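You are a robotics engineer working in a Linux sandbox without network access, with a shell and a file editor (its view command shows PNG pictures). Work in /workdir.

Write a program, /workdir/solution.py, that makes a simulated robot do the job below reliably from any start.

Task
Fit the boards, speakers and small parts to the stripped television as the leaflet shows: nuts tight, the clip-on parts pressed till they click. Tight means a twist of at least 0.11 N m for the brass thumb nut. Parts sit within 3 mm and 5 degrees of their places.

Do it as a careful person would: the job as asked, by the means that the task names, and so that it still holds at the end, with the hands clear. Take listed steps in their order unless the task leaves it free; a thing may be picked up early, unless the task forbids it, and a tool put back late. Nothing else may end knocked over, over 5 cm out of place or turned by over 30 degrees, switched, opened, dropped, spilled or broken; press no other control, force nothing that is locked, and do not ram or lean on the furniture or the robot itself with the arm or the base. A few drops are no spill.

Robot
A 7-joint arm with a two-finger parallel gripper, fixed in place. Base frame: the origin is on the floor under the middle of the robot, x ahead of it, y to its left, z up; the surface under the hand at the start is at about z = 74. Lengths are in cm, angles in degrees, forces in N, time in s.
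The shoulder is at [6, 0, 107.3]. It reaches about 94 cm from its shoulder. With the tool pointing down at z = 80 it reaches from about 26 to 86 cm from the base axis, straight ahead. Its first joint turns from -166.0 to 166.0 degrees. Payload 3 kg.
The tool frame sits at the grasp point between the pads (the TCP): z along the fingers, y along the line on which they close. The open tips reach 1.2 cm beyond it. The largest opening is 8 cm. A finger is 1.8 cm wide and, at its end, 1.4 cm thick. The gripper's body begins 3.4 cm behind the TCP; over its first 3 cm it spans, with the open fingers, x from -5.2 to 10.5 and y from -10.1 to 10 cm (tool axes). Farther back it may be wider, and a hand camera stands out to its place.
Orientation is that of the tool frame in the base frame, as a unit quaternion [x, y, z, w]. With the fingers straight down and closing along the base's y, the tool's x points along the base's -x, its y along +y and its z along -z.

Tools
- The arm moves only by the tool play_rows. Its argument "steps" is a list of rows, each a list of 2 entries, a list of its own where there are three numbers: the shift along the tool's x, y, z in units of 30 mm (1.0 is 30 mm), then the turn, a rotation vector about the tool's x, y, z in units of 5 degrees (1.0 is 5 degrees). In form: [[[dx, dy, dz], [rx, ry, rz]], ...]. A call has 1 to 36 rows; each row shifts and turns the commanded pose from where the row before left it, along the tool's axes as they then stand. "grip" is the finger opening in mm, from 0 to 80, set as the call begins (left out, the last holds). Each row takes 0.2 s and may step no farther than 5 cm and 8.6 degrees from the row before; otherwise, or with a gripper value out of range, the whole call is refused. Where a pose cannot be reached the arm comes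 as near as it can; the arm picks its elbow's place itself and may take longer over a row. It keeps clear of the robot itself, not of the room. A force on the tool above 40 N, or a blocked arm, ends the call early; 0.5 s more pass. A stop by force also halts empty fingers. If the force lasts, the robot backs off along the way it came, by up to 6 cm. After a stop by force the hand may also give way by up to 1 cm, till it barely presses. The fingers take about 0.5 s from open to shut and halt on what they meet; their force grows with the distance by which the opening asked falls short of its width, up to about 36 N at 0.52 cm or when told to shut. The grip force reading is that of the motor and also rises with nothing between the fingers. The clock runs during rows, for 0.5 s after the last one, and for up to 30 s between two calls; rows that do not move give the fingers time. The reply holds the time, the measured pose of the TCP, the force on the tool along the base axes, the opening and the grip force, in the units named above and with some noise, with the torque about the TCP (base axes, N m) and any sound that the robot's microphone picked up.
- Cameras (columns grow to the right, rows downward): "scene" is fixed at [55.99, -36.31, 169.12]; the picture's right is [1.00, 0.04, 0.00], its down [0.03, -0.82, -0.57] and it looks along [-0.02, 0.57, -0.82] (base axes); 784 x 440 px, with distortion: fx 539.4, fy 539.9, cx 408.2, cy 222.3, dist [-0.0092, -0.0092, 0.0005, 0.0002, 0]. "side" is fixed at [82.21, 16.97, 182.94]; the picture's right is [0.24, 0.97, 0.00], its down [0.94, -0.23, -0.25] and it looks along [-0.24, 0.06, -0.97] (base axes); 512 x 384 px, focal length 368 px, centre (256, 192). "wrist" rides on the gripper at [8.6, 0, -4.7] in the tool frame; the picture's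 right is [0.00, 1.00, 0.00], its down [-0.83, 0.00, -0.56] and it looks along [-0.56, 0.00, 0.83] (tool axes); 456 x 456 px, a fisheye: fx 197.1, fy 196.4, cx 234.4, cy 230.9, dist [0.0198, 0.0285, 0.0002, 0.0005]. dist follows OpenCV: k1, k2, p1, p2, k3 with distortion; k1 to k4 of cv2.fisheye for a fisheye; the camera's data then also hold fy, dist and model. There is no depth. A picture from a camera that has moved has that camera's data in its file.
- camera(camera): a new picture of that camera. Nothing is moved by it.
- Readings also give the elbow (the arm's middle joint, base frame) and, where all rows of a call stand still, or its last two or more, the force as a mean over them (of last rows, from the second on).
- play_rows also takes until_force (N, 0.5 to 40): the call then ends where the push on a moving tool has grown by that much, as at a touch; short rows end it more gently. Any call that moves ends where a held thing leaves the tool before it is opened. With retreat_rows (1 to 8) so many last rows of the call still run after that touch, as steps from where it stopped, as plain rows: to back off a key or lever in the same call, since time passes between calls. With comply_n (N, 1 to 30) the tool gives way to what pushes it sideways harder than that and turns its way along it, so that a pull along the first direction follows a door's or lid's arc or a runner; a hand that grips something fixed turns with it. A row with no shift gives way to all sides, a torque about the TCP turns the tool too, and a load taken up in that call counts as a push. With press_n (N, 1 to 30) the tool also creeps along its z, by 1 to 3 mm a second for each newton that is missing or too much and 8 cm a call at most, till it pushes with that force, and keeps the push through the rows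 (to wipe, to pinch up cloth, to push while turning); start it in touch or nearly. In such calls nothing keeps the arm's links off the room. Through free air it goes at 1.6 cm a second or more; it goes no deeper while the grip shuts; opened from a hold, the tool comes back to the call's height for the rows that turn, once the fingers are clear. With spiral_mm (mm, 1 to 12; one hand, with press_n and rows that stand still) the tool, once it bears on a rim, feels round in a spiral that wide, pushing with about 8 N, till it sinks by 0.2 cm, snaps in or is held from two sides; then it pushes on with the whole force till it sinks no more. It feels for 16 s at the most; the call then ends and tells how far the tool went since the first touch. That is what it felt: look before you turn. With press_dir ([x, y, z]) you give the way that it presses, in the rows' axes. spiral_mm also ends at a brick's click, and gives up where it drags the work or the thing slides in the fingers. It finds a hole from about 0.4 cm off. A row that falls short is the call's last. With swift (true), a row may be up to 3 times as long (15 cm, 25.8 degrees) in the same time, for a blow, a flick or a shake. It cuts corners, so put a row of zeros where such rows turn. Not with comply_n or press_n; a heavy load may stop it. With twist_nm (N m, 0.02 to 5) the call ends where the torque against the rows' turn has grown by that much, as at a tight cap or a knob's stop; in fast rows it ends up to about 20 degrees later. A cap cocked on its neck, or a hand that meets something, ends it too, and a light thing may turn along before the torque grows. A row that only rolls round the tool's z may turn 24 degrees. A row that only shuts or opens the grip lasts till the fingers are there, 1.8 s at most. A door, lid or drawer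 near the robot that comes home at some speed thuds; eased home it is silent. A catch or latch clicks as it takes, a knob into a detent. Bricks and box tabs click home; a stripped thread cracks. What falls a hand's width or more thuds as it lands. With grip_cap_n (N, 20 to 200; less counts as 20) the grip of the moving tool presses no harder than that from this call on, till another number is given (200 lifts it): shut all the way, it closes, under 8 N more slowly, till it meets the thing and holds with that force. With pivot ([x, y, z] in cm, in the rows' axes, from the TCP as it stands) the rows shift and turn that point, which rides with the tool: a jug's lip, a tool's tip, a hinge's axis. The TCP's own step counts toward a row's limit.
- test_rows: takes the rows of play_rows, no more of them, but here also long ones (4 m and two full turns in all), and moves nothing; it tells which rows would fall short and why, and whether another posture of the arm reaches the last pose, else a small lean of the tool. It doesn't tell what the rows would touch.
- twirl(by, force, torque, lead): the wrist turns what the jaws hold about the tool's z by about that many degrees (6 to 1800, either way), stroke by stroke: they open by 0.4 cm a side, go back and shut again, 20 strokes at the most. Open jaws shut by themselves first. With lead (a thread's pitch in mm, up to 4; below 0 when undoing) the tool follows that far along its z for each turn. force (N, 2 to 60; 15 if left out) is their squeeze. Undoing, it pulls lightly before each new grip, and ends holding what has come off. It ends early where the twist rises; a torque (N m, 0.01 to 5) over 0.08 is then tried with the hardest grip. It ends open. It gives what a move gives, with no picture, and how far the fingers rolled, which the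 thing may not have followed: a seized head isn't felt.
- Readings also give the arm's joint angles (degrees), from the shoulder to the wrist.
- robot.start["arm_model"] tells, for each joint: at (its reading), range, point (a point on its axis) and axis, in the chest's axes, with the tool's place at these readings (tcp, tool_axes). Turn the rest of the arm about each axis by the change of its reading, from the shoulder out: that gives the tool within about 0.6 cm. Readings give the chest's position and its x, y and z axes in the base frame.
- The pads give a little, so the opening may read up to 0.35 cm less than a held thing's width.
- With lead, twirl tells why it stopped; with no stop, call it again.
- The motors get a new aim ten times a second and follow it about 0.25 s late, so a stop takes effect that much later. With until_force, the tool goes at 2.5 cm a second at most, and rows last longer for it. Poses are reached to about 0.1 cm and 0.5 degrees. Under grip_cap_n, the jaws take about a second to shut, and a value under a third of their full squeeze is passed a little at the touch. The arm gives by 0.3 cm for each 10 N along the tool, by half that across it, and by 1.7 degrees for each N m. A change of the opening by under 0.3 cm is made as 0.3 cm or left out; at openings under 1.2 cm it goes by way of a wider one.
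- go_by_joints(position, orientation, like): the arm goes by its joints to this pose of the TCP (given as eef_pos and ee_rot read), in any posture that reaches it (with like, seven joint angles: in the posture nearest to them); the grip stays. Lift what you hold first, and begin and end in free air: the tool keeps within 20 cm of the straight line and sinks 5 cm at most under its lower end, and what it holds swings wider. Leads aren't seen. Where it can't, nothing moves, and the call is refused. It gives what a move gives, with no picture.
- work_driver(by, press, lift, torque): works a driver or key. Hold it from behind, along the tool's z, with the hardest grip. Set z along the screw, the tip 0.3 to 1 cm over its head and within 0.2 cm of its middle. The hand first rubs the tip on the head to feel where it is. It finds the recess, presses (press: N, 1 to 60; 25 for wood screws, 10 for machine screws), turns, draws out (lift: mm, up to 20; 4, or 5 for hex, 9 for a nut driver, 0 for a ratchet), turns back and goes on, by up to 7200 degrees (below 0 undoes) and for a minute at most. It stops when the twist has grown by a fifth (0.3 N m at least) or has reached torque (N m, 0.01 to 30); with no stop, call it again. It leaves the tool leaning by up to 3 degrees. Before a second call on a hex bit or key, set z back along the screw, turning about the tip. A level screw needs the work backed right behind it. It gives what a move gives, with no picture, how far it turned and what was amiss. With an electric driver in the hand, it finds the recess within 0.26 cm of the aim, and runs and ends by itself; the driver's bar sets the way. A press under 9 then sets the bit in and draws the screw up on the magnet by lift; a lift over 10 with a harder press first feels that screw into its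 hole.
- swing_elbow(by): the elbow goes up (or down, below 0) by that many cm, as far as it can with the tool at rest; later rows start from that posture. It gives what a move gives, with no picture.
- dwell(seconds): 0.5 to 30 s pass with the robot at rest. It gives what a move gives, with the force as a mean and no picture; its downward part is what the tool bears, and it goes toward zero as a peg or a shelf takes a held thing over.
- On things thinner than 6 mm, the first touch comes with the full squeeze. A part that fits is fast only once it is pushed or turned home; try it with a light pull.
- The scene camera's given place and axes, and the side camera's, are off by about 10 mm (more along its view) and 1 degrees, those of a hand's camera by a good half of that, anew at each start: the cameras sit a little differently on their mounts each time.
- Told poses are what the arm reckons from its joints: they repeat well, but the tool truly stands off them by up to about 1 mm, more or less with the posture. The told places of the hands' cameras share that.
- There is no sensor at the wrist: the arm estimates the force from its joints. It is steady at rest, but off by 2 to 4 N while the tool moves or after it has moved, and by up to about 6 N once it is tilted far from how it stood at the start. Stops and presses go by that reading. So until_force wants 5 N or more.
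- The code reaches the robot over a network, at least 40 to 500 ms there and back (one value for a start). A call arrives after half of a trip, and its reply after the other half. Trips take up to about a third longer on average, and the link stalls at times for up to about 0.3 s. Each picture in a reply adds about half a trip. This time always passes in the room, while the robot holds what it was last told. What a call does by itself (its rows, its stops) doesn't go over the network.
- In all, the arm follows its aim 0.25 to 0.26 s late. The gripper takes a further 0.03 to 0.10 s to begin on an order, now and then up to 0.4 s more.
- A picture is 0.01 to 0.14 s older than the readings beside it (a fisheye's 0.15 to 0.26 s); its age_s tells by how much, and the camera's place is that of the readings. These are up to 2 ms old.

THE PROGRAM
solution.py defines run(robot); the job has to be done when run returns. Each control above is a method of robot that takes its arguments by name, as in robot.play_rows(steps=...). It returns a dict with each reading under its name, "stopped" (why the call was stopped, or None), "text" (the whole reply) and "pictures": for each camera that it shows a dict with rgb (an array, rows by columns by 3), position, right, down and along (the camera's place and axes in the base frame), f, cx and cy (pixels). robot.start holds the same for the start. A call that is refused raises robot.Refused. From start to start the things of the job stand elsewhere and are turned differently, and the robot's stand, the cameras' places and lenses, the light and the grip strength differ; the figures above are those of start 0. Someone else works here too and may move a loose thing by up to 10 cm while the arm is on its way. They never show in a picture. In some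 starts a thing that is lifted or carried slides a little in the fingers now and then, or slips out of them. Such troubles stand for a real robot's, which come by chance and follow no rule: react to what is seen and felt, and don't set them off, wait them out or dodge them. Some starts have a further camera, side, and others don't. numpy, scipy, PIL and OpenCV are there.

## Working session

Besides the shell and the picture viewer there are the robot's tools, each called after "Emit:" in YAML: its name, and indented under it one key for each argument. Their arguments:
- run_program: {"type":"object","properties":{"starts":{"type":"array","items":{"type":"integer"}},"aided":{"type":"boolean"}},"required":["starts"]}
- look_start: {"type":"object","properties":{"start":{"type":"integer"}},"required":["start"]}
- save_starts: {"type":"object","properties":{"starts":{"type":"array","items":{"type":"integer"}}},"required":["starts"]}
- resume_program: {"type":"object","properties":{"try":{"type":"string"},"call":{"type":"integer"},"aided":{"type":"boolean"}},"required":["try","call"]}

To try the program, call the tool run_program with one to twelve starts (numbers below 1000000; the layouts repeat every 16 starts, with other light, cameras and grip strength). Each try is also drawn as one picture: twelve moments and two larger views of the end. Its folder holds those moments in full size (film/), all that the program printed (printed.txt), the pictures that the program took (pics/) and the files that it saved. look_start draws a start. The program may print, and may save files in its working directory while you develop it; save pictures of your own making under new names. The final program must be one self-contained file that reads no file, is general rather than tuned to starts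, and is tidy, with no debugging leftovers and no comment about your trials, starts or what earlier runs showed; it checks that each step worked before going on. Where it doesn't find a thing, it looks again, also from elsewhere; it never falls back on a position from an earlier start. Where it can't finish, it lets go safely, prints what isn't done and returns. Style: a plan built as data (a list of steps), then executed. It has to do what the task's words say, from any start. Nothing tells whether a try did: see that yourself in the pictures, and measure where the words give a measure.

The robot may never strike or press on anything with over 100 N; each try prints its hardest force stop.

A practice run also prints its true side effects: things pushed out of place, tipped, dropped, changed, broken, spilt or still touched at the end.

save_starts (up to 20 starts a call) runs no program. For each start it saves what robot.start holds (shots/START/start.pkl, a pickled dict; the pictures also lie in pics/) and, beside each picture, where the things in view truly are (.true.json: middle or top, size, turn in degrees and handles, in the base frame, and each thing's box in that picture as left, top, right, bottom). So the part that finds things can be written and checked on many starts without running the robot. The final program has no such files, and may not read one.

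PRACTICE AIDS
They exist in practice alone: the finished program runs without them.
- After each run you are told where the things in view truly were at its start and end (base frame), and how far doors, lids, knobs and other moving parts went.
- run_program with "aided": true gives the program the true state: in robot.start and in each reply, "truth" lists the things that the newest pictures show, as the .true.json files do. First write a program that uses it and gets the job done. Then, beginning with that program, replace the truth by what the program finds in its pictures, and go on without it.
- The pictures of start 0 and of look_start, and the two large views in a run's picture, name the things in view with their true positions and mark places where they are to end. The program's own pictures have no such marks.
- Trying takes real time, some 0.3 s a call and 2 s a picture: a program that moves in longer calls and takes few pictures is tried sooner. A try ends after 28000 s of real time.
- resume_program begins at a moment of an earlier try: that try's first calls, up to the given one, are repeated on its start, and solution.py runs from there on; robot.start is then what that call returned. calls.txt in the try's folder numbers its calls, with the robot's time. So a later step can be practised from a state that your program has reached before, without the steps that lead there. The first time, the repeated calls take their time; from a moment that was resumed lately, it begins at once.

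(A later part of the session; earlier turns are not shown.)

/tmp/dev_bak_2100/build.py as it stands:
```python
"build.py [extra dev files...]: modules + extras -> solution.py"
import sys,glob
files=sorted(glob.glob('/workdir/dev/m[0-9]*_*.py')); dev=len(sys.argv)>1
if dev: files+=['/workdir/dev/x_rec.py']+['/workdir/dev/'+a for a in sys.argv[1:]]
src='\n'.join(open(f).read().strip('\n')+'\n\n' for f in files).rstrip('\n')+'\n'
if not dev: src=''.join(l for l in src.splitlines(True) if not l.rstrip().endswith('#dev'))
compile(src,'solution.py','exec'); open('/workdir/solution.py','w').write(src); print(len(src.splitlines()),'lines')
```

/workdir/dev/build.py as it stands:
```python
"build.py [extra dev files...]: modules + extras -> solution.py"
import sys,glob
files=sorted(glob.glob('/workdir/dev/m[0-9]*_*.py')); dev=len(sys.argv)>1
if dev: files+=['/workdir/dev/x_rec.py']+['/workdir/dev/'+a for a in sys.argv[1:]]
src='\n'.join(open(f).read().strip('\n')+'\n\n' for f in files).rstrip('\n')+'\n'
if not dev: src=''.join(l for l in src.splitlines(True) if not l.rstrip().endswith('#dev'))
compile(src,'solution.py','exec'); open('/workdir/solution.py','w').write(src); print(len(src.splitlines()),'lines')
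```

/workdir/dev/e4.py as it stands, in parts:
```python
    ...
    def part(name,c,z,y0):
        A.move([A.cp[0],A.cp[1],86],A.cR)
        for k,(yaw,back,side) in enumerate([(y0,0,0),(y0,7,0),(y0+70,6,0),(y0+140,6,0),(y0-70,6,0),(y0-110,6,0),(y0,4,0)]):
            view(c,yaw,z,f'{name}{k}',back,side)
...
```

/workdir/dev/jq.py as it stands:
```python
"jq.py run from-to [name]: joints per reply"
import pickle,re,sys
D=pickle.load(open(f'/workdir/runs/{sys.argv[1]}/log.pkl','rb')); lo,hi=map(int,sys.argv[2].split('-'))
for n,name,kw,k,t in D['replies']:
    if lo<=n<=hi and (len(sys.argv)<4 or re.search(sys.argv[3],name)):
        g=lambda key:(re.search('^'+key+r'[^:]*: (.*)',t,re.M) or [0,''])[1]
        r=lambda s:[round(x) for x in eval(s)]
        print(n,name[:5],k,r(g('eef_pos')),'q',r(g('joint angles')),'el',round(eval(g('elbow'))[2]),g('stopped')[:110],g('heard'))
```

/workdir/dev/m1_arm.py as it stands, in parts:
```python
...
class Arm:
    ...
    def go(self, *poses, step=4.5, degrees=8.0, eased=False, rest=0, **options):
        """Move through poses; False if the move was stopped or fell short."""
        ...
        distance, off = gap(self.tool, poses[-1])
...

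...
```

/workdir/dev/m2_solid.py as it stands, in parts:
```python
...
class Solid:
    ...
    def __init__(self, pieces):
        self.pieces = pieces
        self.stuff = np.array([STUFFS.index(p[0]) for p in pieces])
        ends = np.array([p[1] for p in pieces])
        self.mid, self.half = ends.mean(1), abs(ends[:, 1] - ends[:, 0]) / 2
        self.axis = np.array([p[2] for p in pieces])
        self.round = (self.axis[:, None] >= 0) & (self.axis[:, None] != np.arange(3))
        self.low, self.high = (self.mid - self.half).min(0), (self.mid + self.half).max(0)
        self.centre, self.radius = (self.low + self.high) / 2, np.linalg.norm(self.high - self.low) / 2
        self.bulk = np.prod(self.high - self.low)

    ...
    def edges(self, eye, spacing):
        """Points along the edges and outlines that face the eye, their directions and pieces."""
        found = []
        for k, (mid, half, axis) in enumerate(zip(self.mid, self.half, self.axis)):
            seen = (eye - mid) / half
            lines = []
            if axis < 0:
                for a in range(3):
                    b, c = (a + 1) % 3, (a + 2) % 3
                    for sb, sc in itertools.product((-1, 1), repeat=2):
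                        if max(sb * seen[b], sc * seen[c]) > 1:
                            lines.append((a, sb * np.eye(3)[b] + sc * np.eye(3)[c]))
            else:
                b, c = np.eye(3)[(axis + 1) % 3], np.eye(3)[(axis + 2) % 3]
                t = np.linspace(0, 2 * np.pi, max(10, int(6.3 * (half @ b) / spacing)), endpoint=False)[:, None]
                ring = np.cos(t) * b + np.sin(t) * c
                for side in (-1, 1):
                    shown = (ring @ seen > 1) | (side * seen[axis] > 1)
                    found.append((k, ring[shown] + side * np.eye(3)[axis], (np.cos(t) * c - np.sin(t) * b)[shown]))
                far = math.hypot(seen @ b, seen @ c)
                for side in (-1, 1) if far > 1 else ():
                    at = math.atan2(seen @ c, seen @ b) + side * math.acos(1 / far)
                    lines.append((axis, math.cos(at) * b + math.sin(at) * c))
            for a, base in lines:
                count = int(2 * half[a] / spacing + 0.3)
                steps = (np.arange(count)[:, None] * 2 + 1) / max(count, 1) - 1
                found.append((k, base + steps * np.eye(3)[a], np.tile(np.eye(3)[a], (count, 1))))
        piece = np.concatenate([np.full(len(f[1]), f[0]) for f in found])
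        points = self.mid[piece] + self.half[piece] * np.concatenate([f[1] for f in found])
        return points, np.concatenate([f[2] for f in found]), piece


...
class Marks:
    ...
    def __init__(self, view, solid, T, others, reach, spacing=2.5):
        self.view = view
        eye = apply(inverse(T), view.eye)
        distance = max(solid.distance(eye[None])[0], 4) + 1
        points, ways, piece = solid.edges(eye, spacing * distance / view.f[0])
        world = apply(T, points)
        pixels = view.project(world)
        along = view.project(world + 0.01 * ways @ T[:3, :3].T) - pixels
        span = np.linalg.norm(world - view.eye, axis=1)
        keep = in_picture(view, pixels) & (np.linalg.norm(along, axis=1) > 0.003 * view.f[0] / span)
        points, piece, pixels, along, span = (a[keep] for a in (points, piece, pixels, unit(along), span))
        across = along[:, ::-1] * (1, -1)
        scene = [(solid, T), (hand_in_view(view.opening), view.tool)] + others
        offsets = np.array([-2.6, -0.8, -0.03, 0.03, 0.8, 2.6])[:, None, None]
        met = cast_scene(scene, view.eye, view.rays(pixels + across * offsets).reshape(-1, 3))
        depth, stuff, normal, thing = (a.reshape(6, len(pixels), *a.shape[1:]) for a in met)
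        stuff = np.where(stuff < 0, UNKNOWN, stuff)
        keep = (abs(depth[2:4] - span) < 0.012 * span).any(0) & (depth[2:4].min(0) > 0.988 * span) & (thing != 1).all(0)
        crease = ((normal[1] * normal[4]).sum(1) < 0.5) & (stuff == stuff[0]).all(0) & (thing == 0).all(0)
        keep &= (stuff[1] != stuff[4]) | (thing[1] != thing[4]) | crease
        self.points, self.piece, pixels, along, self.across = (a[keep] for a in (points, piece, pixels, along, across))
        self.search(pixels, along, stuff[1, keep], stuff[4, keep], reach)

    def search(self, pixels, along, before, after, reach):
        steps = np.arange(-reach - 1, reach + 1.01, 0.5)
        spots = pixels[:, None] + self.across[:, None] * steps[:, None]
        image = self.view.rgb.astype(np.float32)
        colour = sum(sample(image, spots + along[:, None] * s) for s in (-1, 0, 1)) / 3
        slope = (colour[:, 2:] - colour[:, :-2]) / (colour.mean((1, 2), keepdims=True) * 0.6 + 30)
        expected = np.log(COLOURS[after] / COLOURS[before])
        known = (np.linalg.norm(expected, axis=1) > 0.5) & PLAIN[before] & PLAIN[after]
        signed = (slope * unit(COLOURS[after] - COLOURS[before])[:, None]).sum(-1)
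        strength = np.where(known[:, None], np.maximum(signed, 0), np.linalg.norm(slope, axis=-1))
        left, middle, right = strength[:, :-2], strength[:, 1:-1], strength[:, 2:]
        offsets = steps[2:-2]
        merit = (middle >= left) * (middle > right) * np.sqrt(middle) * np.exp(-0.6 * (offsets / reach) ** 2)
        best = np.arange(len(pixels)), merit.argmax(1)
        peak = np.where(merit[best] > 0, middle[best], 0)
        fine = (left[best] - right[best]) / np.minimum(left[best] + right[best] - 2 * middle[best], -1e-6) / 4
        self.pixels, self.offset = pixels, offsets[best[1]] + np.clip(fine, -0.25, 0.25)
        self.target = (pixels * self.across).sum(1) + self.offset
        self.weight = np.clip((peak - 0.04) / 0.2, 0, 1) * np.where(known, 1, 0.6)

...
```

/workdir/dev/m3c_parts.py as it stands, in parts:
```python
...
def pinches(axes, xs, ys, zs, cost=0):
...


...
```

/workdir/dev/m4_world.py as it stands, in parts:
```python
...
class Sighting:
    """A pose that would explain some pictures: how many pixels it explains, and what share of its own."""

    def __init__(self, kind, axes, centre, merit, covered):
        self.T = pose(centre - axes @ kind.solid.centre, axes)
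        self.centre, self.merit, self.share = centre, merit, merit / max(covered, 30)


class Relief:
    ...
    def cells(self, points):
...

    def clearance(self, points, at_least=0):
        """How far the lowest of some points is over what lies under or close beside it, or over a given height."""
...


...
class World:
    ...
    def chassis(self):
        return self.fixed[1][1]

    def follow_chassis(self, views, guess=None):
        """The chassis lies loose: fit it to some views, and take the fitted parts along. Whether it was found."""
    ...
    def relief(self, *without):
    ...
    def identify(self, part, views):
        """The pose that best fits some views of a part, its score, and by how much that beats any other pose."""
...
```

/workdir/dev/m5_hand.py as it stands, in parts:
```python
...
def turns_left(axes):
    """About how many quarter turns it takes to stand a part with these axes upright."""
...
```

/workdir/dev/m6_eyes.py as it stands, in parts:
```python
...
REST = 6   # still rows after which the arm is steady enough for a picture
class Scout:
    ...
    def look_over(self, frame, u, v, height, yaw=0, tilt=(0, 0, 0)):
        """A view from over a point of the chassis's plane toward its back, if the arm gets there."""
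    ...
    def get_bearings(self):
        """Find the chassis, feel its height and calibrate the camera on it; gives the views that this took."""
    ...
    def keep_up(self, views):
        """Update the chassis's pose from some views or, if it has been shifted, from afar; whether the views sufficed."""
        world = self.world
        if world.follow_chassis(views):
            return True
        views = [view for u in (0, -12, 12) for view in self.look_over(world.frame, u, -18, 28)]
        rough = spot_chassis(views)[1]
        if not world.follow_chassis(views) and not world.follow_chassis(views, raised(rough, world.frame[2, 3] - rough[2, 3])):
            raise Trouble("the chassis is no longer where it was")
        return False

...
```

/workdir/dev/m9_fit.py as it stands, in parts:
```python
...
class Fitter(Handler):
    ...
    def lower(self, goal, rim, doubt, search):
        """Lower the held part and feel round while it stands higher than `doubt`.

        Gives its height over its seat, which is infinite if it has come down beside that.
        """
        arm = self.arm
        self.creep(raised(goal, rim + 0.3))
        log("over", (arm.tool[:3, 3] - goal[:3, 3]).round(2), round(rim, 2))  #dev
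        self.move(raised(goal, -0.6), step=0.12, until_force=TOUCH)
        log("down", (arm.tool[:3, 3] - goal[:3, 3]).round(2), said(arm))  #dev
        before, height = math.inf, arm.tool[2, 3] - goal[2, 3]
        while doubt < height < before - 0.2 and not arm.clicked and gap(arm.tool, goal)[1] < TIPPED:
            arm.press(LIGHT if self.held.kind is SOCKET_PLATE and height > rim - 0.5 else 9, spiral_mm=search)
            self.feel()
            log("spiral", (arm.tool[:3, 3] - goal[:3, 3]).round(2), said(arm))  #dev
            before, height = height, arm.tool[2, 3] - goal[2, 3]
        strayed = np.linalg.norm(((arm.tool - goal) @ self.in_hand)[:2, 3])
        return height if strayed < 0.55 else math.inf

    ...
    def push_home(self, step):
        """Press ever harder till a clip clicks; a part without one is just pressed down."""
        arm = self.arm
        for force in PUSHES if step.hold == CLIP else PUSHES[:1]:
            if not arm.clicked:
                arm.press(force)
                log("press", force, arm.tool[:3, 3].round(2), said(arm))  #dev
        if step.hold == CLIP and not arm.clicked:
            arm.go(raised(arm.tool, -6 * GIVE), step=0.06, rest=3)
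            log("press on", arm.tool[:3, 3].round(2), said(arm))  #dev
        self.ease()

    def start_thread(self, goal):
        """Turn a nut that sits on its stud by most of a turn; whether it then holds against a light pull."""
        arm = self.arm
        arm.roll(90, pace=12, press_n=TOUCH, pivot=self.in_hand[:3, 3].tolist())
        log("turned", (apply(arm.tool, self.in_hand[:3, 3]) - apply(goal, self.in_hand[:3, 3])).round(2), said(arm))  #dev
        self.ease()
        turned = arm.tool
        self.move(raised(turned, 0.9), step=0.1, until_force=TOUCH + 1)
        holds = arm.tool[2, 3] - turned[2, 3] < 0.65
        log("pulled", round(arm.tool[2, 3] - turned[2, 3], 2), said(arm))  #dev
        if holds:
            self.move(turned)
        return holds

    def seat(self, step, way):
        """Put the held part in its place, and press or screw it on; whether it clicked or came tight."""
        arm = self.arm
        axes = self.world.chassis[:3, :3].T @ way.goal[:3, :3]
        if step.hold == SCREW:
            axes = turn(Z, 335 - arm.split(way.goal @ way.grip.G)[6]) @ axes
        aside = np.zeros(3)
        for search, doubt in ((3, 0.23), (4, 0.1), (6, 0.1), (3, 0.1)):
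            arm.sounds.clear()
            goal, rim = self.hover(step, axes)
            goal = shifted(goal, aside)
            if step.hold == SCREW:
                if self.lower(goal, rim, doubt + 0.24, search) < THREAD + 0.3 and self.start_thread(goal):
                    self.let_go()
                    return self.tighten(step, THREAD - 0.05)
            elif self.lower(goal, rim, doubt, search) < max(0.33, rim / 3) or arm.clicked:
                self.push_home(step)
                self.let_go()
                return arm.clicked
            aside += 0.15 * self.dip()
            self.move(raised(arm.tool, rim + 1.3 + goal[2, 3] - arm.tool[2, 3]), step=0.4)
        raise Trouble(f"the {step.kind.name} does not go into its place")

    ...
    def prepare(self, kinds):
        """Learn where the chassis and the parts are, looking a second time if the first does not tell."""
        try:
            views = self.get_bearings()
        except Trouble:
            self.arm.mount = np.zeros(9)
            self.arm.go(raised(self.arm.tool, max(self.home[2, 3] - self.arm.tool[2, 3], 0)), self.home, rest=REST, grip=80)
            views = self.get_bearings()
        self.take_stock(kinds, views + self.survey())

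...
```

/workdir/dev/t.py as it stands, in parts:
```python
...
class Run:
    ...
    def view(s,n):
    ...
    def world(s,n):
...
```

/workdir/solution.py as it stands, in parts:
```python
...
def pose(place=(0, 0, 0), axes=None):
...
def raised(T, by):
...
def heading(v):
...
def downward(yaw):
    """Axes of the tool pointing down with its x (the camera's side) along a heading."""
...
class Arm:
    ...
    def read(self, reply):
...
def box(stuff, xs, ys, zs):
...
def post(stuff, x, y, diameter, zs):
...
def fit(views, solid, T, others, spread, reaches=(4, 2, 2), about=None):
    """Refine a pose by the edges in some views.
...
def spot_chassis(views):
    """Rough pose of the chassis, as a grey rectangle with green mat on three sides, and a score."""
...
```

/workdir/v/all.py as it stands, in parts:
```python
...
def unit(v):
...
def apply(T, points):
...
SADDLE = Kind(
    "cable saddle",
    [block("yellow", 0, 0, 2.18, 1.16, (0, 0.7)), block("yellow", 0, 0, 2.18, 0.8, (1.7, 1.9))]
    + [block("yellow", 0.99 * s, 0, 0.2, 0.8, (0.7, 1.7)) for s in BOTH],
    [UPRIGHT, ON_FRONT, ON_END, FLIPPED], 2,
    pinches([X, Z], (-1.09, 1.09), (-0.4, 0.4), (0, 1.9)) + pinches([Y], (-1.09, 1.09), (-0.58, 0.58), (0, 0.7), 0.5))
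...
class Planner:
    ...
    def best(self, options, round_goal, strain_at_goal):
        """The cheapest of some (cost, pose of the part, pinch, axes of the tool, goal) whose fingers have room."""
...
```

Emit:
run_program:
  starts: [12]
  aided: true

```text
start 12: the program ran to its end; ended at 261 s after 108 calls; force stops 0; side effects: none; picture: runs/032_start12/film.png
truly, at the start (base frame, cm): nylon spacer middle [28.0, 26.2, 74.6], turned 40.0 degrees; nylon spacer middle [35.3, 26.8, 75.4], turned 90.0 degrees; nylon spacer middle [32.6, 25.0, 75.4], turned 46.0 degrees; nylon spacer middle [45.8, 8.2, 74.6], turned -97.0 degrees; green main board middle [80.8, 17.2, 76.8], turned 101.0 degrees; blue timing board middle [20.6, 60.2, 76.3], turned -45.0 degrees; brass thumb nut middle [29.3, 34.8, 75.5], turned -62.0 degrees; brass thumb nut middle [34.8, 18.3, 74.7], turned 98.0 degrees; brass thumb nut middle [38.2, 20.8, 75.5], turned 112.0 degrees; brass thumb nut middle [52.5, 8.6, 75.5], turned -45.0 degrees; black heat sink middle [54.5, 3.7, 75.6], turned 16.0 degrees; brown supply board middle [32.7, 66.3, 77.1], turned 174.0 degrees; tin shield middle [27.7, 52.5, 75.8], turned -45.0 degrees; small speaker middle [22.0, 48.1, 76.0], turned -45.0 degrees; small speaker middle [79.2, -7.1, 75.2], turned -162.0 degrees; white mains inlet middle [14.9, 53.2, 75.7], turned 9.0 degrees
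truly, at the end (base frame, cm): nylon spacer middle [28.0, 26.2, 74.6], turned 40.0 degrees; nylon spacer middle [35.3, 26.8, 75.4], turned 90.0 degrees; nylon spacer middle [32.6, 25.0, 75.4], turned 46.0 degrees; nylon spacer middle [45.8, 8.2, 74.6], turned -97.0 degrees; green main board middle [80.8, 17.2, 76.8], turned 101.0 degrees; blue timing board middle [20.6, 60.2, 76.3], turned -45.0 degrees; brass thumb nut middle [29.3, 34.8, 75.5], turned -62.0 degrees; brass thumb nut middle [34.8, 18.3, 74.7], turned 98.0 degrees; brass thumb nut middle [38.2, 20.8, 75.5], turned 112.0 degrees; brass thumb nut middle [52.5, 8.6, 75.5], turned -45.0 degrees; black heat sink middle [54.5, 3.7, 75.6], turned 16.0 degrees; brown supply board middle [32.7, 66.3, 77.1], turned 174.0 degrees; tin shield middle [27.7, 52.5, 75.8], turned -45.0 degrees; small speaker middle [22.0, 48.1, 76.0], turned -45.0 degrees; small speaker middle [79.2, -7.1, 75.2], turned -162.0 degrees; white mains inlet middle [35.2, 42.3, 77.5], turned -45.0 degrees
```

```bash
cd /workdir; python dev/lg.py '032_*' | cut -c1-200 | head -40; python dev/jq.py 032_start12 36-120 | awk '{print $1,$7,$8,$9,$10,$11,$12,$13,$14}' | sed -n '1~4p'; python dev/build.py; python - <<'E'
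import ast,re,collections
src=open('/workdir/solution.py').read(); t=ast.parse(src)
words=collections.Counter(re.findall(r'[A-Za-z_]\w*',src))
defs=set()
for n in ast.walk(t):
    if isinstance(n,(ast.FunctionDef,ast.ClassDef)): defs.add(n.name)
    if isinstance(n,ast.Name) and isinstance(n.ctx,ast.Store): defs.add(n.id)
    if isinstance(n,ast.Attribute) and isinstance(n.ctx,ast.Store): defs.add(n.attr)
    if isinstance(n,ast.alias): defs.add((n.asname or n.name))
    if isinstance(n,ast.arg): defs.add(n.arg)
print('once:',[d for d in defs if words[d]<2])
loads={n.id for n in ast.walk(t) if isinstance(n,ast.Name) and isinstance(n.ctx,ast.Load)}
import builtins
print('undefined:',[l for l in loads if l not in defs and not hasattr(builtins,l)])
attrl={n.attr for n in ast.walk(t) if isinstance(n,ast.Attribute) and isinstance(n.ctx,ast.Load)}
print('attrs never read:',{n.attr for n in ast.walk(t) if isinstance(n,ast.Attribute) and isinstance(n.ctx,ast.Store)}-attrl)
print('top never read:',[d for d in defs if d not in loads and d not in attrl])
for f in ast.walk(t):
    if isinstance(f,ast.FunctionDef):
        st={n.id for n in ast.walk(f) if isinstance(n,ast.Name) and isinstance(n.ctx,ast.Store)}|{a.arg for a in f.args.args}
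        ld={n.id for n in ast.walk(f) if isinstance(n,ast.Name) and isinstance(n.ctx,ast.Load)}
        if st-ld-{'_','self'}: print(f.name,st-ld-{'_','self'})
print([ (i+1,len(l)) for i,l in enumerate(src.splitlines()) if len(l)>125])
E
```

```text
# 032_start12
36 75 == 11
43 111 identify mains inlet 1.32/0.59/0.09 t89/90 e[0 0 .1]
45 121 pick axX o4.0 G[0 .5 1.1] sl90 tilt1 c3.02 share .60 moved [.03 .02 .]
49 128 shut 2.74 for 2.76 [.01 -.05 -.04 .1 .2 .] 33.6
50 130 hold 1.43 .0
55 142 set down .05 [-.5 -1. .5]
56 144 open [-.4 -.9 .4] []
63 156 identify mains inlet 1.43/0.63/0.11 t90/90 e[0 -.1 .1]
65 163 pick axX o4.0 G[0 1. 2.2] sl40 tilt50 c0.75 share .81 moved [.01 -.03 .02]
69 170 shut 2.74 for 2.76 [.01 -.06 .07 .2 .1 -.4] 34.5
70 171 hold 1.1 .0
76 192 set down .08 [-.7 -1.2 3.3]
77 194 open [-.7 -1.3 2.6] []
84 208 identify mains inlet 1.10/0.56/0.19 t0/0 e[0 -.1 .1]
86 217 pick axY o2.9 G[0 0 2.1] sl0 tilt0 c-.02 share .59 moved [.01 .02 .02]
90 224 shut 1.73 for 1.74 [-.02 -.04 0 .1 .3 -.1] 33.8
91 226 hold 1.25 .0
93 230 hold 1.25 .0
93 230 held .37>0.37 [-.01 0 -.04 -.2 .4 .1] t0/0 e[.1 0 .1]
93 230 tv .57 [.06 .02 .] [.03 .03 -.1]
96 234 over [-.05 .01 .98] .63
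97 237 down [-.05 .03 .14] F[-1. -1. 1.] w1.73 stop 11
98 240 press 12 [35.26 42.32 78.65] F[-4. -5. 13.] w1.73
99 243 press 18 [35.27 42.34 78.65] F[-4. -6. 18.] w1.73
100 246 press 24 [35.28 42.36 78.64] F[-6. -8. 23.] w1.73
101 249 press 30 [35.28 42.33 78.54] F[-7. -10 29.] w1.73 {'heard': 'snap'}
103 252 open [-.6 -1.2 -.2] ['snap']
108 260 tv .49 [.01 .03 -.03] [.01 .08 -.]
108 260 check 2 .36/0.58 [-.01 -.02 -.02 -.9 .5 2.3] t1/0 e[.1 0 .1] ['snap']
108 260 DONE
37 q [60, 29, 18, 124, -17, 29, 41]
44 q [79, 28, 2, 128, -4, 26, -16]
49 q [78, 32, 2, 127, -4, 22, -16]
53 q [11, 30, -3, 126, 4, 24, -115]
57 q [11, 28, -3, 126, 4, 26, -115]
64 q [7, 48, -17, 96, 50, 84, 24]
69 q [9, 49, -17, 98, 52, 82, 22]
73 q [56, 43, 29, 104, -18, 72, -165]
77 q [56, 45, 28, 103, -19, 71, -165]
83 q [101, 25, -17, 133, 18, 24, 47]
89 q [70, 29, 11, 132, -15, 20, -84]
94 q [52, 24, 3, 134, -2, 22, -79]
98 q [52, 26, 3, 133, -2, 21, -78]
102 q [52, 26, 3, 133, -3, 20, -78]
107 q [78, 24, -21, 133, 18, 25, 47]
2178 lines
once: []
undefined: ['trouble']
attrs never read: {'piece', 'pixels', 'pieces', 'merit'}
top never read: ['run', '_']
start_thread {'goal'}
[(978, 128), (1224, 126), (1228, 136), (1392, 130), (1431, 129), (1540, 130), (1623, 127)]
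```

```bash
cd /workdir; export OMP_NUM_THREADS=1 OPENBLAS_NUM_THREADS=1; cat > dev/c_eq.py <<'E'
exec(open('/workdir/dev/t.py').read())
R=Run('029_start40'); W=R.world(884); p=min((p for p in W.parts if p.kind is SADDLE),key=lambda p:np.linalg.norm(p.centre-R.view(884).eye))
V=[R.view(n) for n in (880,882,884)]; b,s,m=W.identify(p,V); print(b.T.round(6).tolist(),s,m,W.follow_chassis(V),W.chassis.round(6).tolist())
E
sed -i 's/^def err(\*a): return ..$/&\ndef six(D): return np.r_[D[:3,3].round(2),Rotation.from_matrix(D[:3,:3]).as_rotvec(degrees=True).round(1)]/' dev/t.py
python dev/c_eq.py > v/eq0.txt; cp dev/m*.py dev/bak/; python - <<'E'
def sub(p,*pairs):
    s=open(p).read()
    for a,b in pairs:
        assert s.count(a)==1,(p,a,s.count(a)); s=s.replace(a,b)
    open(p,'w').write(s)
sub('dev/m2_solid.py',
("        self.pieces = pieces\n",""),
('''their directions and pieces."""
        found = []
        for k, (mid, half, axis) in enumerate(zip(self.mid, self.half, self.axis)):
''','''and their directions."""
        points, ways = [], []
        for mid, half, axis in zip(self.mid, self.half, self.axis):
'''),
('''                    found.append((k, ring[shown] + side * np.eye(3)[axis], (np.cos(t) * c - np.sin(t) * b)[shown]))
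''','''                    points.append(mid + half * (ring[shown] + side * np.eye(3)[axis]))
                    ways.append((np.cos(t) * c - np.sin(t) * b)[shown])
'''),
('''                found.append((k, base + steps * np.eye(3)[a], np.tile(np.eye(3)[a], (count, 1))))
        piece = np.concatenate([np.full(len(f[1]), f[0]) for f in found])
        points = self.mid[piece] + self.half[piece] * np.concatenate([f[1] for f in found])
        return points, np.concatenate([f[2] for f in found]), piece
''','''                points.append(mid + half * (base + steps * np.eye(3)[a]))
                ways.append(np.tile(np.eye(3)[a], (count, 1)))
        return np.concatenate(points), np.concatenate(ways)
'''),
("points, ways, piece = solid.edges","points, ways = solid.edges"),
("points, piece, pixels, along, span = (a[keep] for a in (points, piece, pixels, unit(along), span))","points, pixels, along, span = (a[keep] for a in (points, pixels, unit(along), span))"),
("self.points, self.piece, pixels, along, self.across = (a[keep] for a in (points, piece, pixels, along, across))","self.points, pixels, along, self.across = (a[keep] for a in (points, pixels, along, across))"),
('''        self.pixels, self.offset = pixels, offsets[best[1]] + np.clip(fine, -0.25, 0.25)
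        self.target = (pixels * self.across).sum(1) + self.offset
''','''        self.target = (pixels * self.across).sum(1) + (offsets[best[1]] + np.clip(fine, -0.25, 0.25))
'''))
sub('dev/m4_world.py',
('''    """A pose that would explain some pictures: how many pixels it explains, and what share of its own."""''','''    """A pose that would explain some pictures, and what share of the pixels that it covers it explains."""'''),
("self.centre, self.merit, self.share = centre, merit, merit / max(covered, 30)","self.centre, self.share = centre, merit / max(covered, 30)"))
sub('dev/m9_fit.py',
("def start_thread(self, goal):","def start_thread(self):"),
("self.start_thread(goal)","self.start_thread()"),
('''(apply(arm.tool, self.in_hand[:3, 3]) - apply(goal, self.in_hand[:3, 3])).round(2), said''','''arm.tool[:3, 3].round(2), said'''))
E
python dev/c_eq.py > v/eq1.txt; cmp v/eq0.txt v/eq1.txt && echo same; cut -c1-200 v/eq1.txt; python dev/build.py; awk 'length>120{print FILENAME":"FNR": "length": "$0}' dev/m*.py | grep -v '#dev$'
```

```text
same
[[-0.492907, -0.353637, -0.794974, 11.154137], [-0.75946, -0.270982, 0.59143, 36.734823], [-0.424575, 0.895271, -0.135005, 75.103297], [0.0, 0.0, 0.0, 1.0]] 0.9442392136413836 0.3591682068339974 True 
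2176 lines
dev/m1_arm.py:80: 125:         """Whether the elbow has wandered far aside or the wrist is bent the wrong way, so that rows may run into a limit."""
dev/m2b_models.py:21: 123:      box("green", (-12.63, 12.63), (9.74, 10.9), (-0.1, 0.03)), box("charcoal", (-13.3, 13.3), (10.9, 13.5), (-0.1, 0.05))]
dev/m3c_parts.py:78: 123:     [post("brass", 0, 0, 1.62, (0.4, 1.4)), post("brass", 0, 0, 1.1, (0, 0.4)), post("hole", 0, 0, 0.42, (-0.004, 1.404))],
dev/m3c_parts.py:93: 124:     + pinches([Y], (2.7, 4.9), (-1.3, 1.3), (0.16, 1.1), 0.7) + pinches([X], (-2.28, 2.28), (-3.63, -2.37), (0.16, 1.1), 1))
dev/m3c_parts.py:103: 122:     pinches([Y], (-1.02, 1.02), (-1.33, 1.33), (0.63, 2.35)) + pinches([Y], (-3.5, -3.1), (-0.05, 1.65), (0.3, 2.38), 1.5)
dev/m3c_parts.py:124: 128:     + [piece for x in (-3.85, 3.85) for piece in (post("charcoal", x, 0, 1.68, (0, 1.5)), post("grey", x, 0, 1.1, (1.5, 1.59)))]
dev/m4_world.py:126: 125:         """Places where the views show a patch of the kind's main colour, each with a mark-down for a patch far too large."""
dev/m5_hand.py:30: 126: LEANS = (0, 12, -12, 22, -22, -28, 33, -33, -38, 41, -43, 46, 50)   # degrees about the closing line; above 0 the camera is up
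dev/m5_hand.py:31: 121: ROOMS = ((0.6, 0.3, 0), (0.4, 0.2, 0.15), (0.25, 0.1, 0.5))   # gap beside each pad, clearance, and the cost of so little
dev/m5_hand.py:34: 136: PUSH_LEANS = [*itertools.product((0, 15, 28, 36, 43), [0]), *itertools.product((12, 24), (-90, -45, 45, 90))]   # how far, and which way
dev/m5_hand.py:96: 123:     """Each way to take a part and put it on a floor, with or without a quarter turn that the hand's lean all but makes."""
dev/m5_hand.py:111: 121:     """Rough poses of the tool for tipping on a part that has been let go over a floor; none if it will stand upright."""
dev/m5_hand.py:198: 130:         if abs(part.T[2, 2]) < 0.2 and self.relief.clearance(np.vstack([swept, fingers])) > 0 and max(map(self.strain, path)) < 1:
dev/m5_hand.py:237: 129:             if room[relief.cells(part.centre + shift)] > 1 and (relief.heights[relief.cells(swept)] < swept[..., 2] + 0.3).all():
dev/m6_eyes.py:73: 130:         for roll, slant, lean, more in itertools.product(range(90, 361, 30), (*slants, 15, 0, -12), (0, 20, -20), (0, 1.5, 3, 6)):
dev/m6_eyes.py:99: 124:         """The rough pose of the chassis, as the fixed camera shows it or, if that is unclear, the hand's from all round."""
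dev/m6_eyes.py:129: 125:         views += self.look_over(frame, -19, -18, 22) + self.look_over(frame, 0, -18, 22) + self.look_over(frame, 19, -18, 22)
dev/m6_eyes.py:151: 122:         """Update the chassis's pose from some views or, if it has been shifted, from afar; whether the views sufficed."""
dev/m6_eyes.py:157: 127:         if not world.follow_chassis(views) and not world.follow_chassis(views, raised(rough, world.frame[2, 3] - rough[2, 3])):
dev/m9_fit.py:8: 122: NUT_GRIP = 2.05             # the TCP's height over a nut's foot at which the circling fingers pass over the board's parts
dev/m9_fit.py:119: 124:         goal = min((pose(top, downward(heading(part.T[:3, 0]) + yaw)) for yaw in (0, 90, 180, 270)), key=arm.linkage.strain)
dev/m9_fit.py:164: 124:             seen = max((fit(views, kind.solid, seat @ T, scene, spread, (5, 3, 2)) for T in guesses), key=lambda f: f.share)
dev/m9_fit.py:198: 122:             return math.inf if part.T is None else 3 * turns_left(part.T) + np.linalg.norm(part.centre - seat[:3, 3]) / 50
dev/m9_fit.py:235: 124:             self.arm.go(raised(self.arm.tool, max(self.home[2, 3] - self.arm.tool[2, 3], 0)), self.home, rest=REST, grip=80)
```

```bash
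cd /workdir; export OMP_NUM_THREADS=1 OPENBLAS_NUM_THREADS=1; python - <<'E'
def sub(p,*pairs):
    s=open(p).read()
    for a,b in pairs:
        assert s.count(a)==1,(p,a,s.count(a)); s=s.replace(a,b)
    open(p,'w').write(s)
sub('dev/m1_arm.py',("Whether the elbow has wandered far aside or the wrist is bent the wrong way, so that rows may run into a limit.","Whether the elbow is far aside or the wrist bent the wrong way, so that rows may run into a limit."))
sub('dev/m2b_models.py',('''(-0.1, 0.03)), box("charcoal"''','''(-0.1, 0.03)),
     box("charcoal"'''))
sub('dev/m3c_parts.py',
('''(0, 0.4)), post("hole", 0, 0, 0.42, (-0.004, 1.404))],''','''(0, 0.4)),
     post("hole", 0, 0, 0.42, (-0.004, 1.404))],'''),
('''(0.16, 1.1), 0.7) + pinches([X], (-2.28''','''(0.16, 1.1), 0.7)
    + pinches([X], (-2.28'''),
('''(0.63, 2.35)) + pinches([Y], (-3.5''','''(0.63, 2.35))
    + pinches([Y], (-3.5'''),
('''    + [piece for x in (-3.85, 3.85) for piece in (post("charcoal", x, 0, 1.68, (0, 1.5)), post("grey", x, 0, 1.1, (1.5, 1.59)))]
''','''    + [post(stuff, x, 0, diameter, zs) for x in (-3.85, 3.85)
       for stuff, diameter, zs in (("charcoal", 1.68, (0, 1.5)), ("grey", 1.1, (1.5, 1.59)))]
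'''))
sub('dev/m4_world.py',("Places where the views show a patch of the kind's main colour, each with a mark-down for a patch far too large.","Places where the views show a patch of the kind's main colour, each with a mark-down if it is too large."))
sub('dev/m5_hand.py',
('''LEANS = (0, 12, -12, 22, -22, -28, 33, -33, -38, 41, -43, 46, 50)   # degrees about the closing line; above 0 the camera is up
ROOMS = ((0.6, 0.3, 0), (0.4, 0.2, 0.15), (0.25, 0.1, 0.5))   # gap beside each pad, clearance, and the cost of so little
TOPPLING = ((-0.6, -1.1), (0, -1.1), (1.2, -0.4), (3.2, -0.1))   # the fingertips' way past a top edge: ahead and up
CATCH = 0.9   # how far under a part's top the fingertips reach to push it along
PUSH_LEANS = [*itertools.product((0, 15, 28, 36, 43), [0]), *itertools.product((12, 24), (-90, -45, 45, 90))]   # how far, and which way
''','''# degrees about the closing line; above 0 the camera is up
LEANS = (0, 12, -12, 22, -22, -28, 33, -33, -38, 41, -43, 46, 50)
# the gap beside each pad, the clearance round the fingers, and the cost of so little room
ROOMS = ((0.6, 0.3, 0), (0.4, 0.2, 0.15), (0.25, 0.1, 0.5))
# the fingertips' way past the top edge of a part that they topple: ahead and up
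TOPPLING = ((-0.6, -1.1), (0, -1.1), (1.2, -0.4), (3.2, -0.1))
# how far the tool leans to push a part along, and which way; and how far under the part's top its tips reach
PUSH_LEANS = [*itertools.product((0, 15, 28, 36, 43), [0]), *itertools.product((12, 24), (-90, -45, 45, 90))]
CATCH = 0.9
'''),
("Each way to take a part and put it on a floor, with or without a quarter turn that the hand's lean all but makes.","Each way to take a part and put it on a floor, with or without a quarter turn made by leaning the hand."),
("Rough poses of the tool for tipping on a part that has been let go over a floor; none if it will stand upright.","Rough poses of the tool for tipping a part further once it is let go; none if it will stand upright."),
('''        if abs(part.T[2, 2]) < 0.2 and self.relief.clearance(np.vstack([swept, fingers])) > 0 and max(map(self.strain, path)) < 1:
''','''        clear = self.relief.clearance(np.vstack([swept, fingers])) > 0
        if abs(part.T[2, 2]) < 0.2 and clear and max(map(self.strain, path)) < 1:
'''),
('''            if room[relief.cells(part.centre + shift)] > 1 and (relief.heights[relief.cells(swept)] < swept[..., 2] + 0.3).all():
''','''            clear = (relief.heights[relief.cells(swept)] < swept[..., 2] + 0.3).all()
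            if clear and room[relief.cells(part.centre + shift)] > 1:
'''))
sub('dev/m6_eyes.py',
('''        for roll, slant, lean, more in itertools.product(range(90, 361, 30), (*slants, 15, 0, -12), (0, 20, -20), (0, 1.5, 3, 6)):
''','''        stances = itertools.product(range(90, 361, 30), (*slants, 15, 0, -12), (0, 20, -20), (0, 1.5, 3, 6))
        for roll, slant, lean, more in stances:
'''),
("The rough pose of the chassis, as the fixed camera shows it or, if that is unclear, the hand's from all round.","The rough pose of the chassis as the fixed camera shows it or, if that is unclear, the hand's camera."),
('''        views += self.look_over(frame, -19, -18, 22) + self.look_over(frame, 0, -18, 22) + self.look_over(frame, 19, -18, 22)
''','''        for u in (-19, 0, 19):
            views += self.look_over(frame, u, -18, 22)
'''),
("Update the chassis's pose from some views or, if it has been shifted, from afar; whether the views sufficed.","Update the chassis's pose from some views or, if it has been shifted, from afar; whether they sufficed."),
('''        rough = spot_chassis(views)[1]
        if not world.follow_chassis(views) and not world.follow_chassis(views, raised(rough, world.frame[2, 3] - rough[2, 3])):
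''','''        rough = spot_chassis(views)[1]
        rough = raised(rough, world.frame[2, 3] - rough[2, 3])
        if not world.follow_chassis(views) and not world.follow_chassis(views, rough):
'''))
sub('dev/m9_fit.py',
("the TCP's height over a nut's foot at which the circling fingers pass over the board's parts","the TCP's height over a nut's foot at which the fingers clear the board's parts"),
('''        goal = min((pose(top, downward(heading(part.T[:3, 0]) + yaw)) for yaw in (0, 90, 180, 270)), key=arm.linkage.strain)
''','''        goals = [pose(top, downward(heading(part.T[:3, 0]) + yaw)) for yaw in (0, 90, 180, 270)]
        goal = min(goals, key=arm.linkage.strain)
'''),
('''            seen = max((fit(views, kind.solid, seat @ T, scene, spread, (5, 3, 2)) for T in guesses), key=lambda f: f.share)
''','''            fits = [fit(views, kind.solid, seat @ T, scene, spread, (5, 3, 2)) for T in guesses]
            seen = max(fits, key=lambda f: f.share)
'''),
('''            return math.inf if part.T is None else 3 * turns_left(part.T) + np.linalg.norm(part.centre - seat[:3, 3]) / 50
''','''            return math.inf if part.T is None else 3 * turns_left(part.T) + math.dist(part.centre, seat[:3, 3]) / 50
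'''),
('''        try:
            views = self.get_bearings()
        except Trouble:
            self.arm.mount = np.zeros(9)
            self.arm.go(raised(self.arm.tool, max(self.home[2, 3] - self.arm.tool[2, 3], 0)), self.home, rest=REST, grip=80)
''','''        arm = self.arm
        try:
            views = self.get_bearings()
        except Trouble:
            arm.mount = np.zeros(9)
            arm.go(raised(arm.tool, max(self.home[2, 3] - arm.tool[2, 3], 0)), self.home, rest=REST, grip=80)
'''))
E
python dev/c_eq.py > v/eq1.txt; cmp v/eq0.txt v/eq1.txt && echo same; python dev/build.py; awk 'length>120' solution.py | wc -l; grep -n "log(\|#dev\|Recorder\|traceback\|pickle\|open(" solution.py; grep -n "#" solution.py | grep -v "^[0-9]*:# ----" | cut -c1-170; sed -n '/^# -* fitting parts/,$p' solution.py | tail -135
```

```text
same
2193 lines
0
367:    return np.log(np.asarray(rgb, np.float32) + 10)
382:    return np.maximum(-misfit / 2 - np.log(spread * tint * along), 0)
579:        expected = np.log(COLOURS[after] / COLOURS[before])
698:        r, g, b = np.moveaxis(np.log(sample(view.rgb, pixels) + 6.0), -1, 0)
175:CAMERA = np.array([8.6, 0, -4.7])   # in the tool's frame
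347:# stuff: usual colour where it faces up, spread of its log brightness and of its hue, whether it mirrors
687:TRAY = 50.5, 2.5   # beyond this corner lie the leads, which stay where they are
688:ON_RAILS = [(x, y, MAT_TOP + 1) for x in (-35, 34.5) for y in (4.6, 6.6)]   # where a large board can lie
750:RIM = len(STUFFS)   # marks a point just outside a part's outline
1201:FINGER_STEPS = ((1.4, TIP), (1.75, 0.6), (2.2, -0.4), (2.7, -1.3))   # thickness, and how far ahead it reaches
1227:# degrees about the closing line; above 0 the camera is up
1229:# the gap beside each pad, the clearance round the fingers, and the cost of so little room
1231:# the fingertips' way past the top edge of a part that they topple: ahead and up
1233:# how far the tool leans to push a part along, and which way; and how far under the part's top its tips reach
1238:Grip = collections.namedtuple("Grip", "pinch G opening cost")   # G: the tool's pose in the part's frame
1239:Way = collections.namedtuple("Way", "start grip goal cost")     # the part's pose before and after
1480:REST = 6   # still rows after which the arm is steady enough for a picture
1650:# the camera's place over the chassis, and the turn and tilt of the tool
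1657:LIKELY = 0.45   # the score of a part's pose that will do if no better turns up
1665:        self.views = []   # the latest close views
1747:STANDOFF = 3   # from here the hand comes at a part along its fingers
1748:TOUCH = 6      # the least force that tells of a touch
1749:LIGHT = 4      # the force with which to feel round without tipping a long, thin part
1750:EMPTY = 0.15   # an opening under this holds nothing
1751:SEEN = 0.2     # the share of its edges that a part shows at the least where it is
1759:        self.way = self.width = None   # by which the held part was taken, and the opening then
1921:PUSHES = (12, 18, 24, 30)   # the forces with which a clip is tried in turn
1922:TIPPED = 2.6                # degrees from which a part has tipped on a rim
1923:GIVE = 0.03                 # by which the arm yields for each newton
1924:PITCH, THREAD = 0.07, 0.4   # of a nut's thread, and how far the nut goes down it
1925:TWISTS = (0.18, 0.18, 0.18, 0.18, 0.16, 0.14)   # N m, asked for in turn; the last ones are for a weak grip
1926:NUT_GRIP = 2.05             # the TCP's height over a nut's foot at which the fingers clear the board's parts
2161:Step = collections.namedtuple("Step", "kind place hold")   # the place is in the chassis's frame
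        return tight

    def measure(self, step, part):
        """Look at a seat from two sides, and from two more unless the part is plainly down in it.

        Gives how the part stands off its seat, or None if it is not in there.
        """
        kind, left = part.kind, inverse(self.seat_of(step)) @ part.T
        twin = min(kind.twins(np.eye(4)), key=lambda T: gap(T, left)[1])
        part.T, part.fitted = self.seat_of(step) @ twin, True
        guesses = [twin, raised(twin, 0.35), left] + [pose(axes=turn(Z, 180))] * (kind.folds == 1)
        views, spread = [], np.array([0.15] * 3 + [3] * 3)
        for count in (2, 4):
            views = self.look_at(part, count, views)
            self.keep_up(views)
            seat, scene = self.seat_of(step), self.world.scene(part)
            fits = [fit(views, kind.solid, seat @ T, scene, spread, (5, 3, 2)) for T in guesses]
            seen = max(fits, key=lambda f: f.share)
            off = inverse(seat) @ seen.T @ inverse(twin)
            near = np.linalg.norm(off[:2, 3]) < 0.25 and off[2, 3] < THREAD + 0.1 and kind.apart(seen.T, seat)[1] < 8
            there = near and max(seen.share, 0.65 * seen.trace) > SEEN
            if there and is_down(kind, off):
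                break
        if there:
            return off
        part.T = seen.T if seen.share > SEEN else seat @ left
        return None

    def secure(self, step, part, fast):
        """See that a part that was left in its place is there and fast, and finish it if it is not fast yet."""
        for tries_left in (2, 1, 0):
            off = self.measure(step, part)
            if off is None:
                break
            down = is_down(part.kind, off)
            if {CLIP: fast, SCREW: fast and down, REST_ON: down}[step.hold]:
                return
            if tries_left and step.hold == SCREW:
                fast = self.tighten(step, max(off[2, 3], 0))
            elif tries_left:
                self.thumb(step, part)
                fast = self.arm.clicked
        part.fitted = False
        raise Trouble(f"the {part.kind.name} does not sit fast in its place")

    def advance(self, step, doubt):
        """Do the next thing that a step needs: fit a part, or get one ready for that. Whether the step is done."""
        seat = self.seat_of(step)

        def effort(part):
            return math.inf if part.T is None else 3 * turns_left(part.T) + math.dist(part.centre, seat[:3, 3]) / 50

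        for part in sorted((p for p in self.world.parts if p.kind is step.kind and not p.fitted), key=effort):
            self.locate(part, doubt)
            if part.failures and self.make_room(part, 3):
                return False
            way = Planner(self.world, self.arm.linkage, part).to_seat(seat, 5 if step.hold == SCREW else 25)
            if way:
                fast = self.seat(step, way) if self.pick(part, way) else step.hold == CLIP
                self.secure(step, part, fast)
                return True
            if self.bring_on(part, seat[:3, 3]) or self.make_room(part, 6) or self.push(part):
                return False
        raise Trouble(f"there is no way to take the {step.kind.name}")

    def carry_out(self, step):
        """Work at a step till it is done, beginning afresh after a mishap."""
        troubles = []
        for _ in range(16):
            try:
                if self.advance(step, 0.15 * max(len(troubles) - 1, 0)):
                    return
            except Exception as trouble:
                print(f"Mishap: {trouble}.")
                troubles.append(str(trouble))
                self.regain()
                if len(troubles) == 8:
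                    break
        raise Trouble(troubles[-1] if troubles else f"the {step.kind.name} could not be turned upright")

    def prepare(self, kinds):
        """Learn where the chassis and the parts are, looking a second time if the first does not tell."""
        arm = self.arm
        try:
            views = self.get_bearings()
        except Trouble:
            arm.mount = np.zeros(9)
            arm.go(raised(arm.tool, max(self.home[2, 3] - arm.tool[2, 3], 0)), self.home, rest=REST, grip=80)
            views = self.get_bearings()
        self.take_stock(kinds, views + self.survey())

    def withdraw(self):
        """Put down what the hand holds, and take the hand up and away from the work."""
        if self.held:
            self.regain()
        if self.world:
            self.look_over(self.world.frame, 0, -14, 26)


# ---------------------------------------------------------------- the plan

REST_ON, CLIP, SCREW = "rests", "clicks", "is screwed tight"
Step = collections.namedtuple("Step", "kind place hold")   # the place is in the chassis's frame
PLAN = [
    *(Step(SPACER, (x, y, 0), REST_ON) for x, y in STUDS),
    Step(MAIN_BOARD, (10, 1.4, 1.2), REST_ON),
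    *(Step(NUT, (x, y, 1.36), SCREW) for x, y in STUDS),
    Step(SOCKET_PLATE, (18.6, 1.4, 0), CLIP),
    Step(HEAT_SINK, (9.2, 2.2, 1.47), CLIP),
    Step(INLET, (-17, -5.5, 0), CLIP),
    Step(SUPPLY_BOARD, (-12.8, 2.2, 0.92), CLIP),
    Step(TIMING_BOARD, (-2, 5.2, 0.4), REST_ON),
    Step(SHIELD, (-2, 5.2, 0), CLIP),
    Step(SPEAKER, (-12, -10.4, 0), CLIP),
    Step(SPEAKER, (12, -10.4, 0), CLIP),
    Step(SADDLE, (-7, -5.8, 0), CLIP),
    Step(SADDLE, (-0.5, -4, 0), CLIP),
    Step(KEY_BLOCK, (0, -10.6, 0), CLIP),
]


def run(robot):
    fitter, left = Fitter(robot), list(PLAN)
    try:
        fitter.prepare([step.kind for step in PLAN])
        while left:
            fitter.carry_out(left[0])
            left.pop(0)
        print("All parts are fitted.")
    except Exception as trouble:
        print(f"Stopped: {trouble}. Not fitted: {', '.join(step.kind.name for step in left)}.")
    try:
        fitter.withdraw()
    except Exception as trouble:
        print(f"The hand could not be taken clear: {trouble}.")
```

```bash
cd /workdir; ls; wc -l solution.py; ls dev; ls -d */ | head -50
```

```text
dev
pics
runs
shots
solution.py
start0
v
2193 solution.py
ba.py
bak
base.py
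build.py
c_b.py
c_cal.py
c_cl.py
c_d.py
c_d2.py
c_en.py
c_eq.py
c_fc.py
c_find.py
c_held.py
c_id.py
c_ms.py
c_plan.py
c_q.py
c_sp.py
c_st.py
dp.py
e1.py
e10.py
e11.py
e12.py
e13.py
e14.py
e15.py
e16.py
e17.py
e18.py
e19.py
e2.py
e3.py
e4.py
e5.py
e6.py
e7.py
e8.py
e9.py
f_parts.py
f_parts2.py
f_tv.py
jq.py
lg.py
m0_core.py
m1_arm.py
m1b_stuff.py
m2_solid.py
m2b_models.py
m2c_parts.py
m3_find.py
m3b_search.py
m3c_parts.py
m4_world.py
m5_hand.py
m6_eyes.py
m7_find.py
m8_handle.py
m9_fit.py
pv.py
rp.py
shapes.py
show.py
t.py
x_rec.py
dev/
pics/
runs/
shots/
start0/
v/
```

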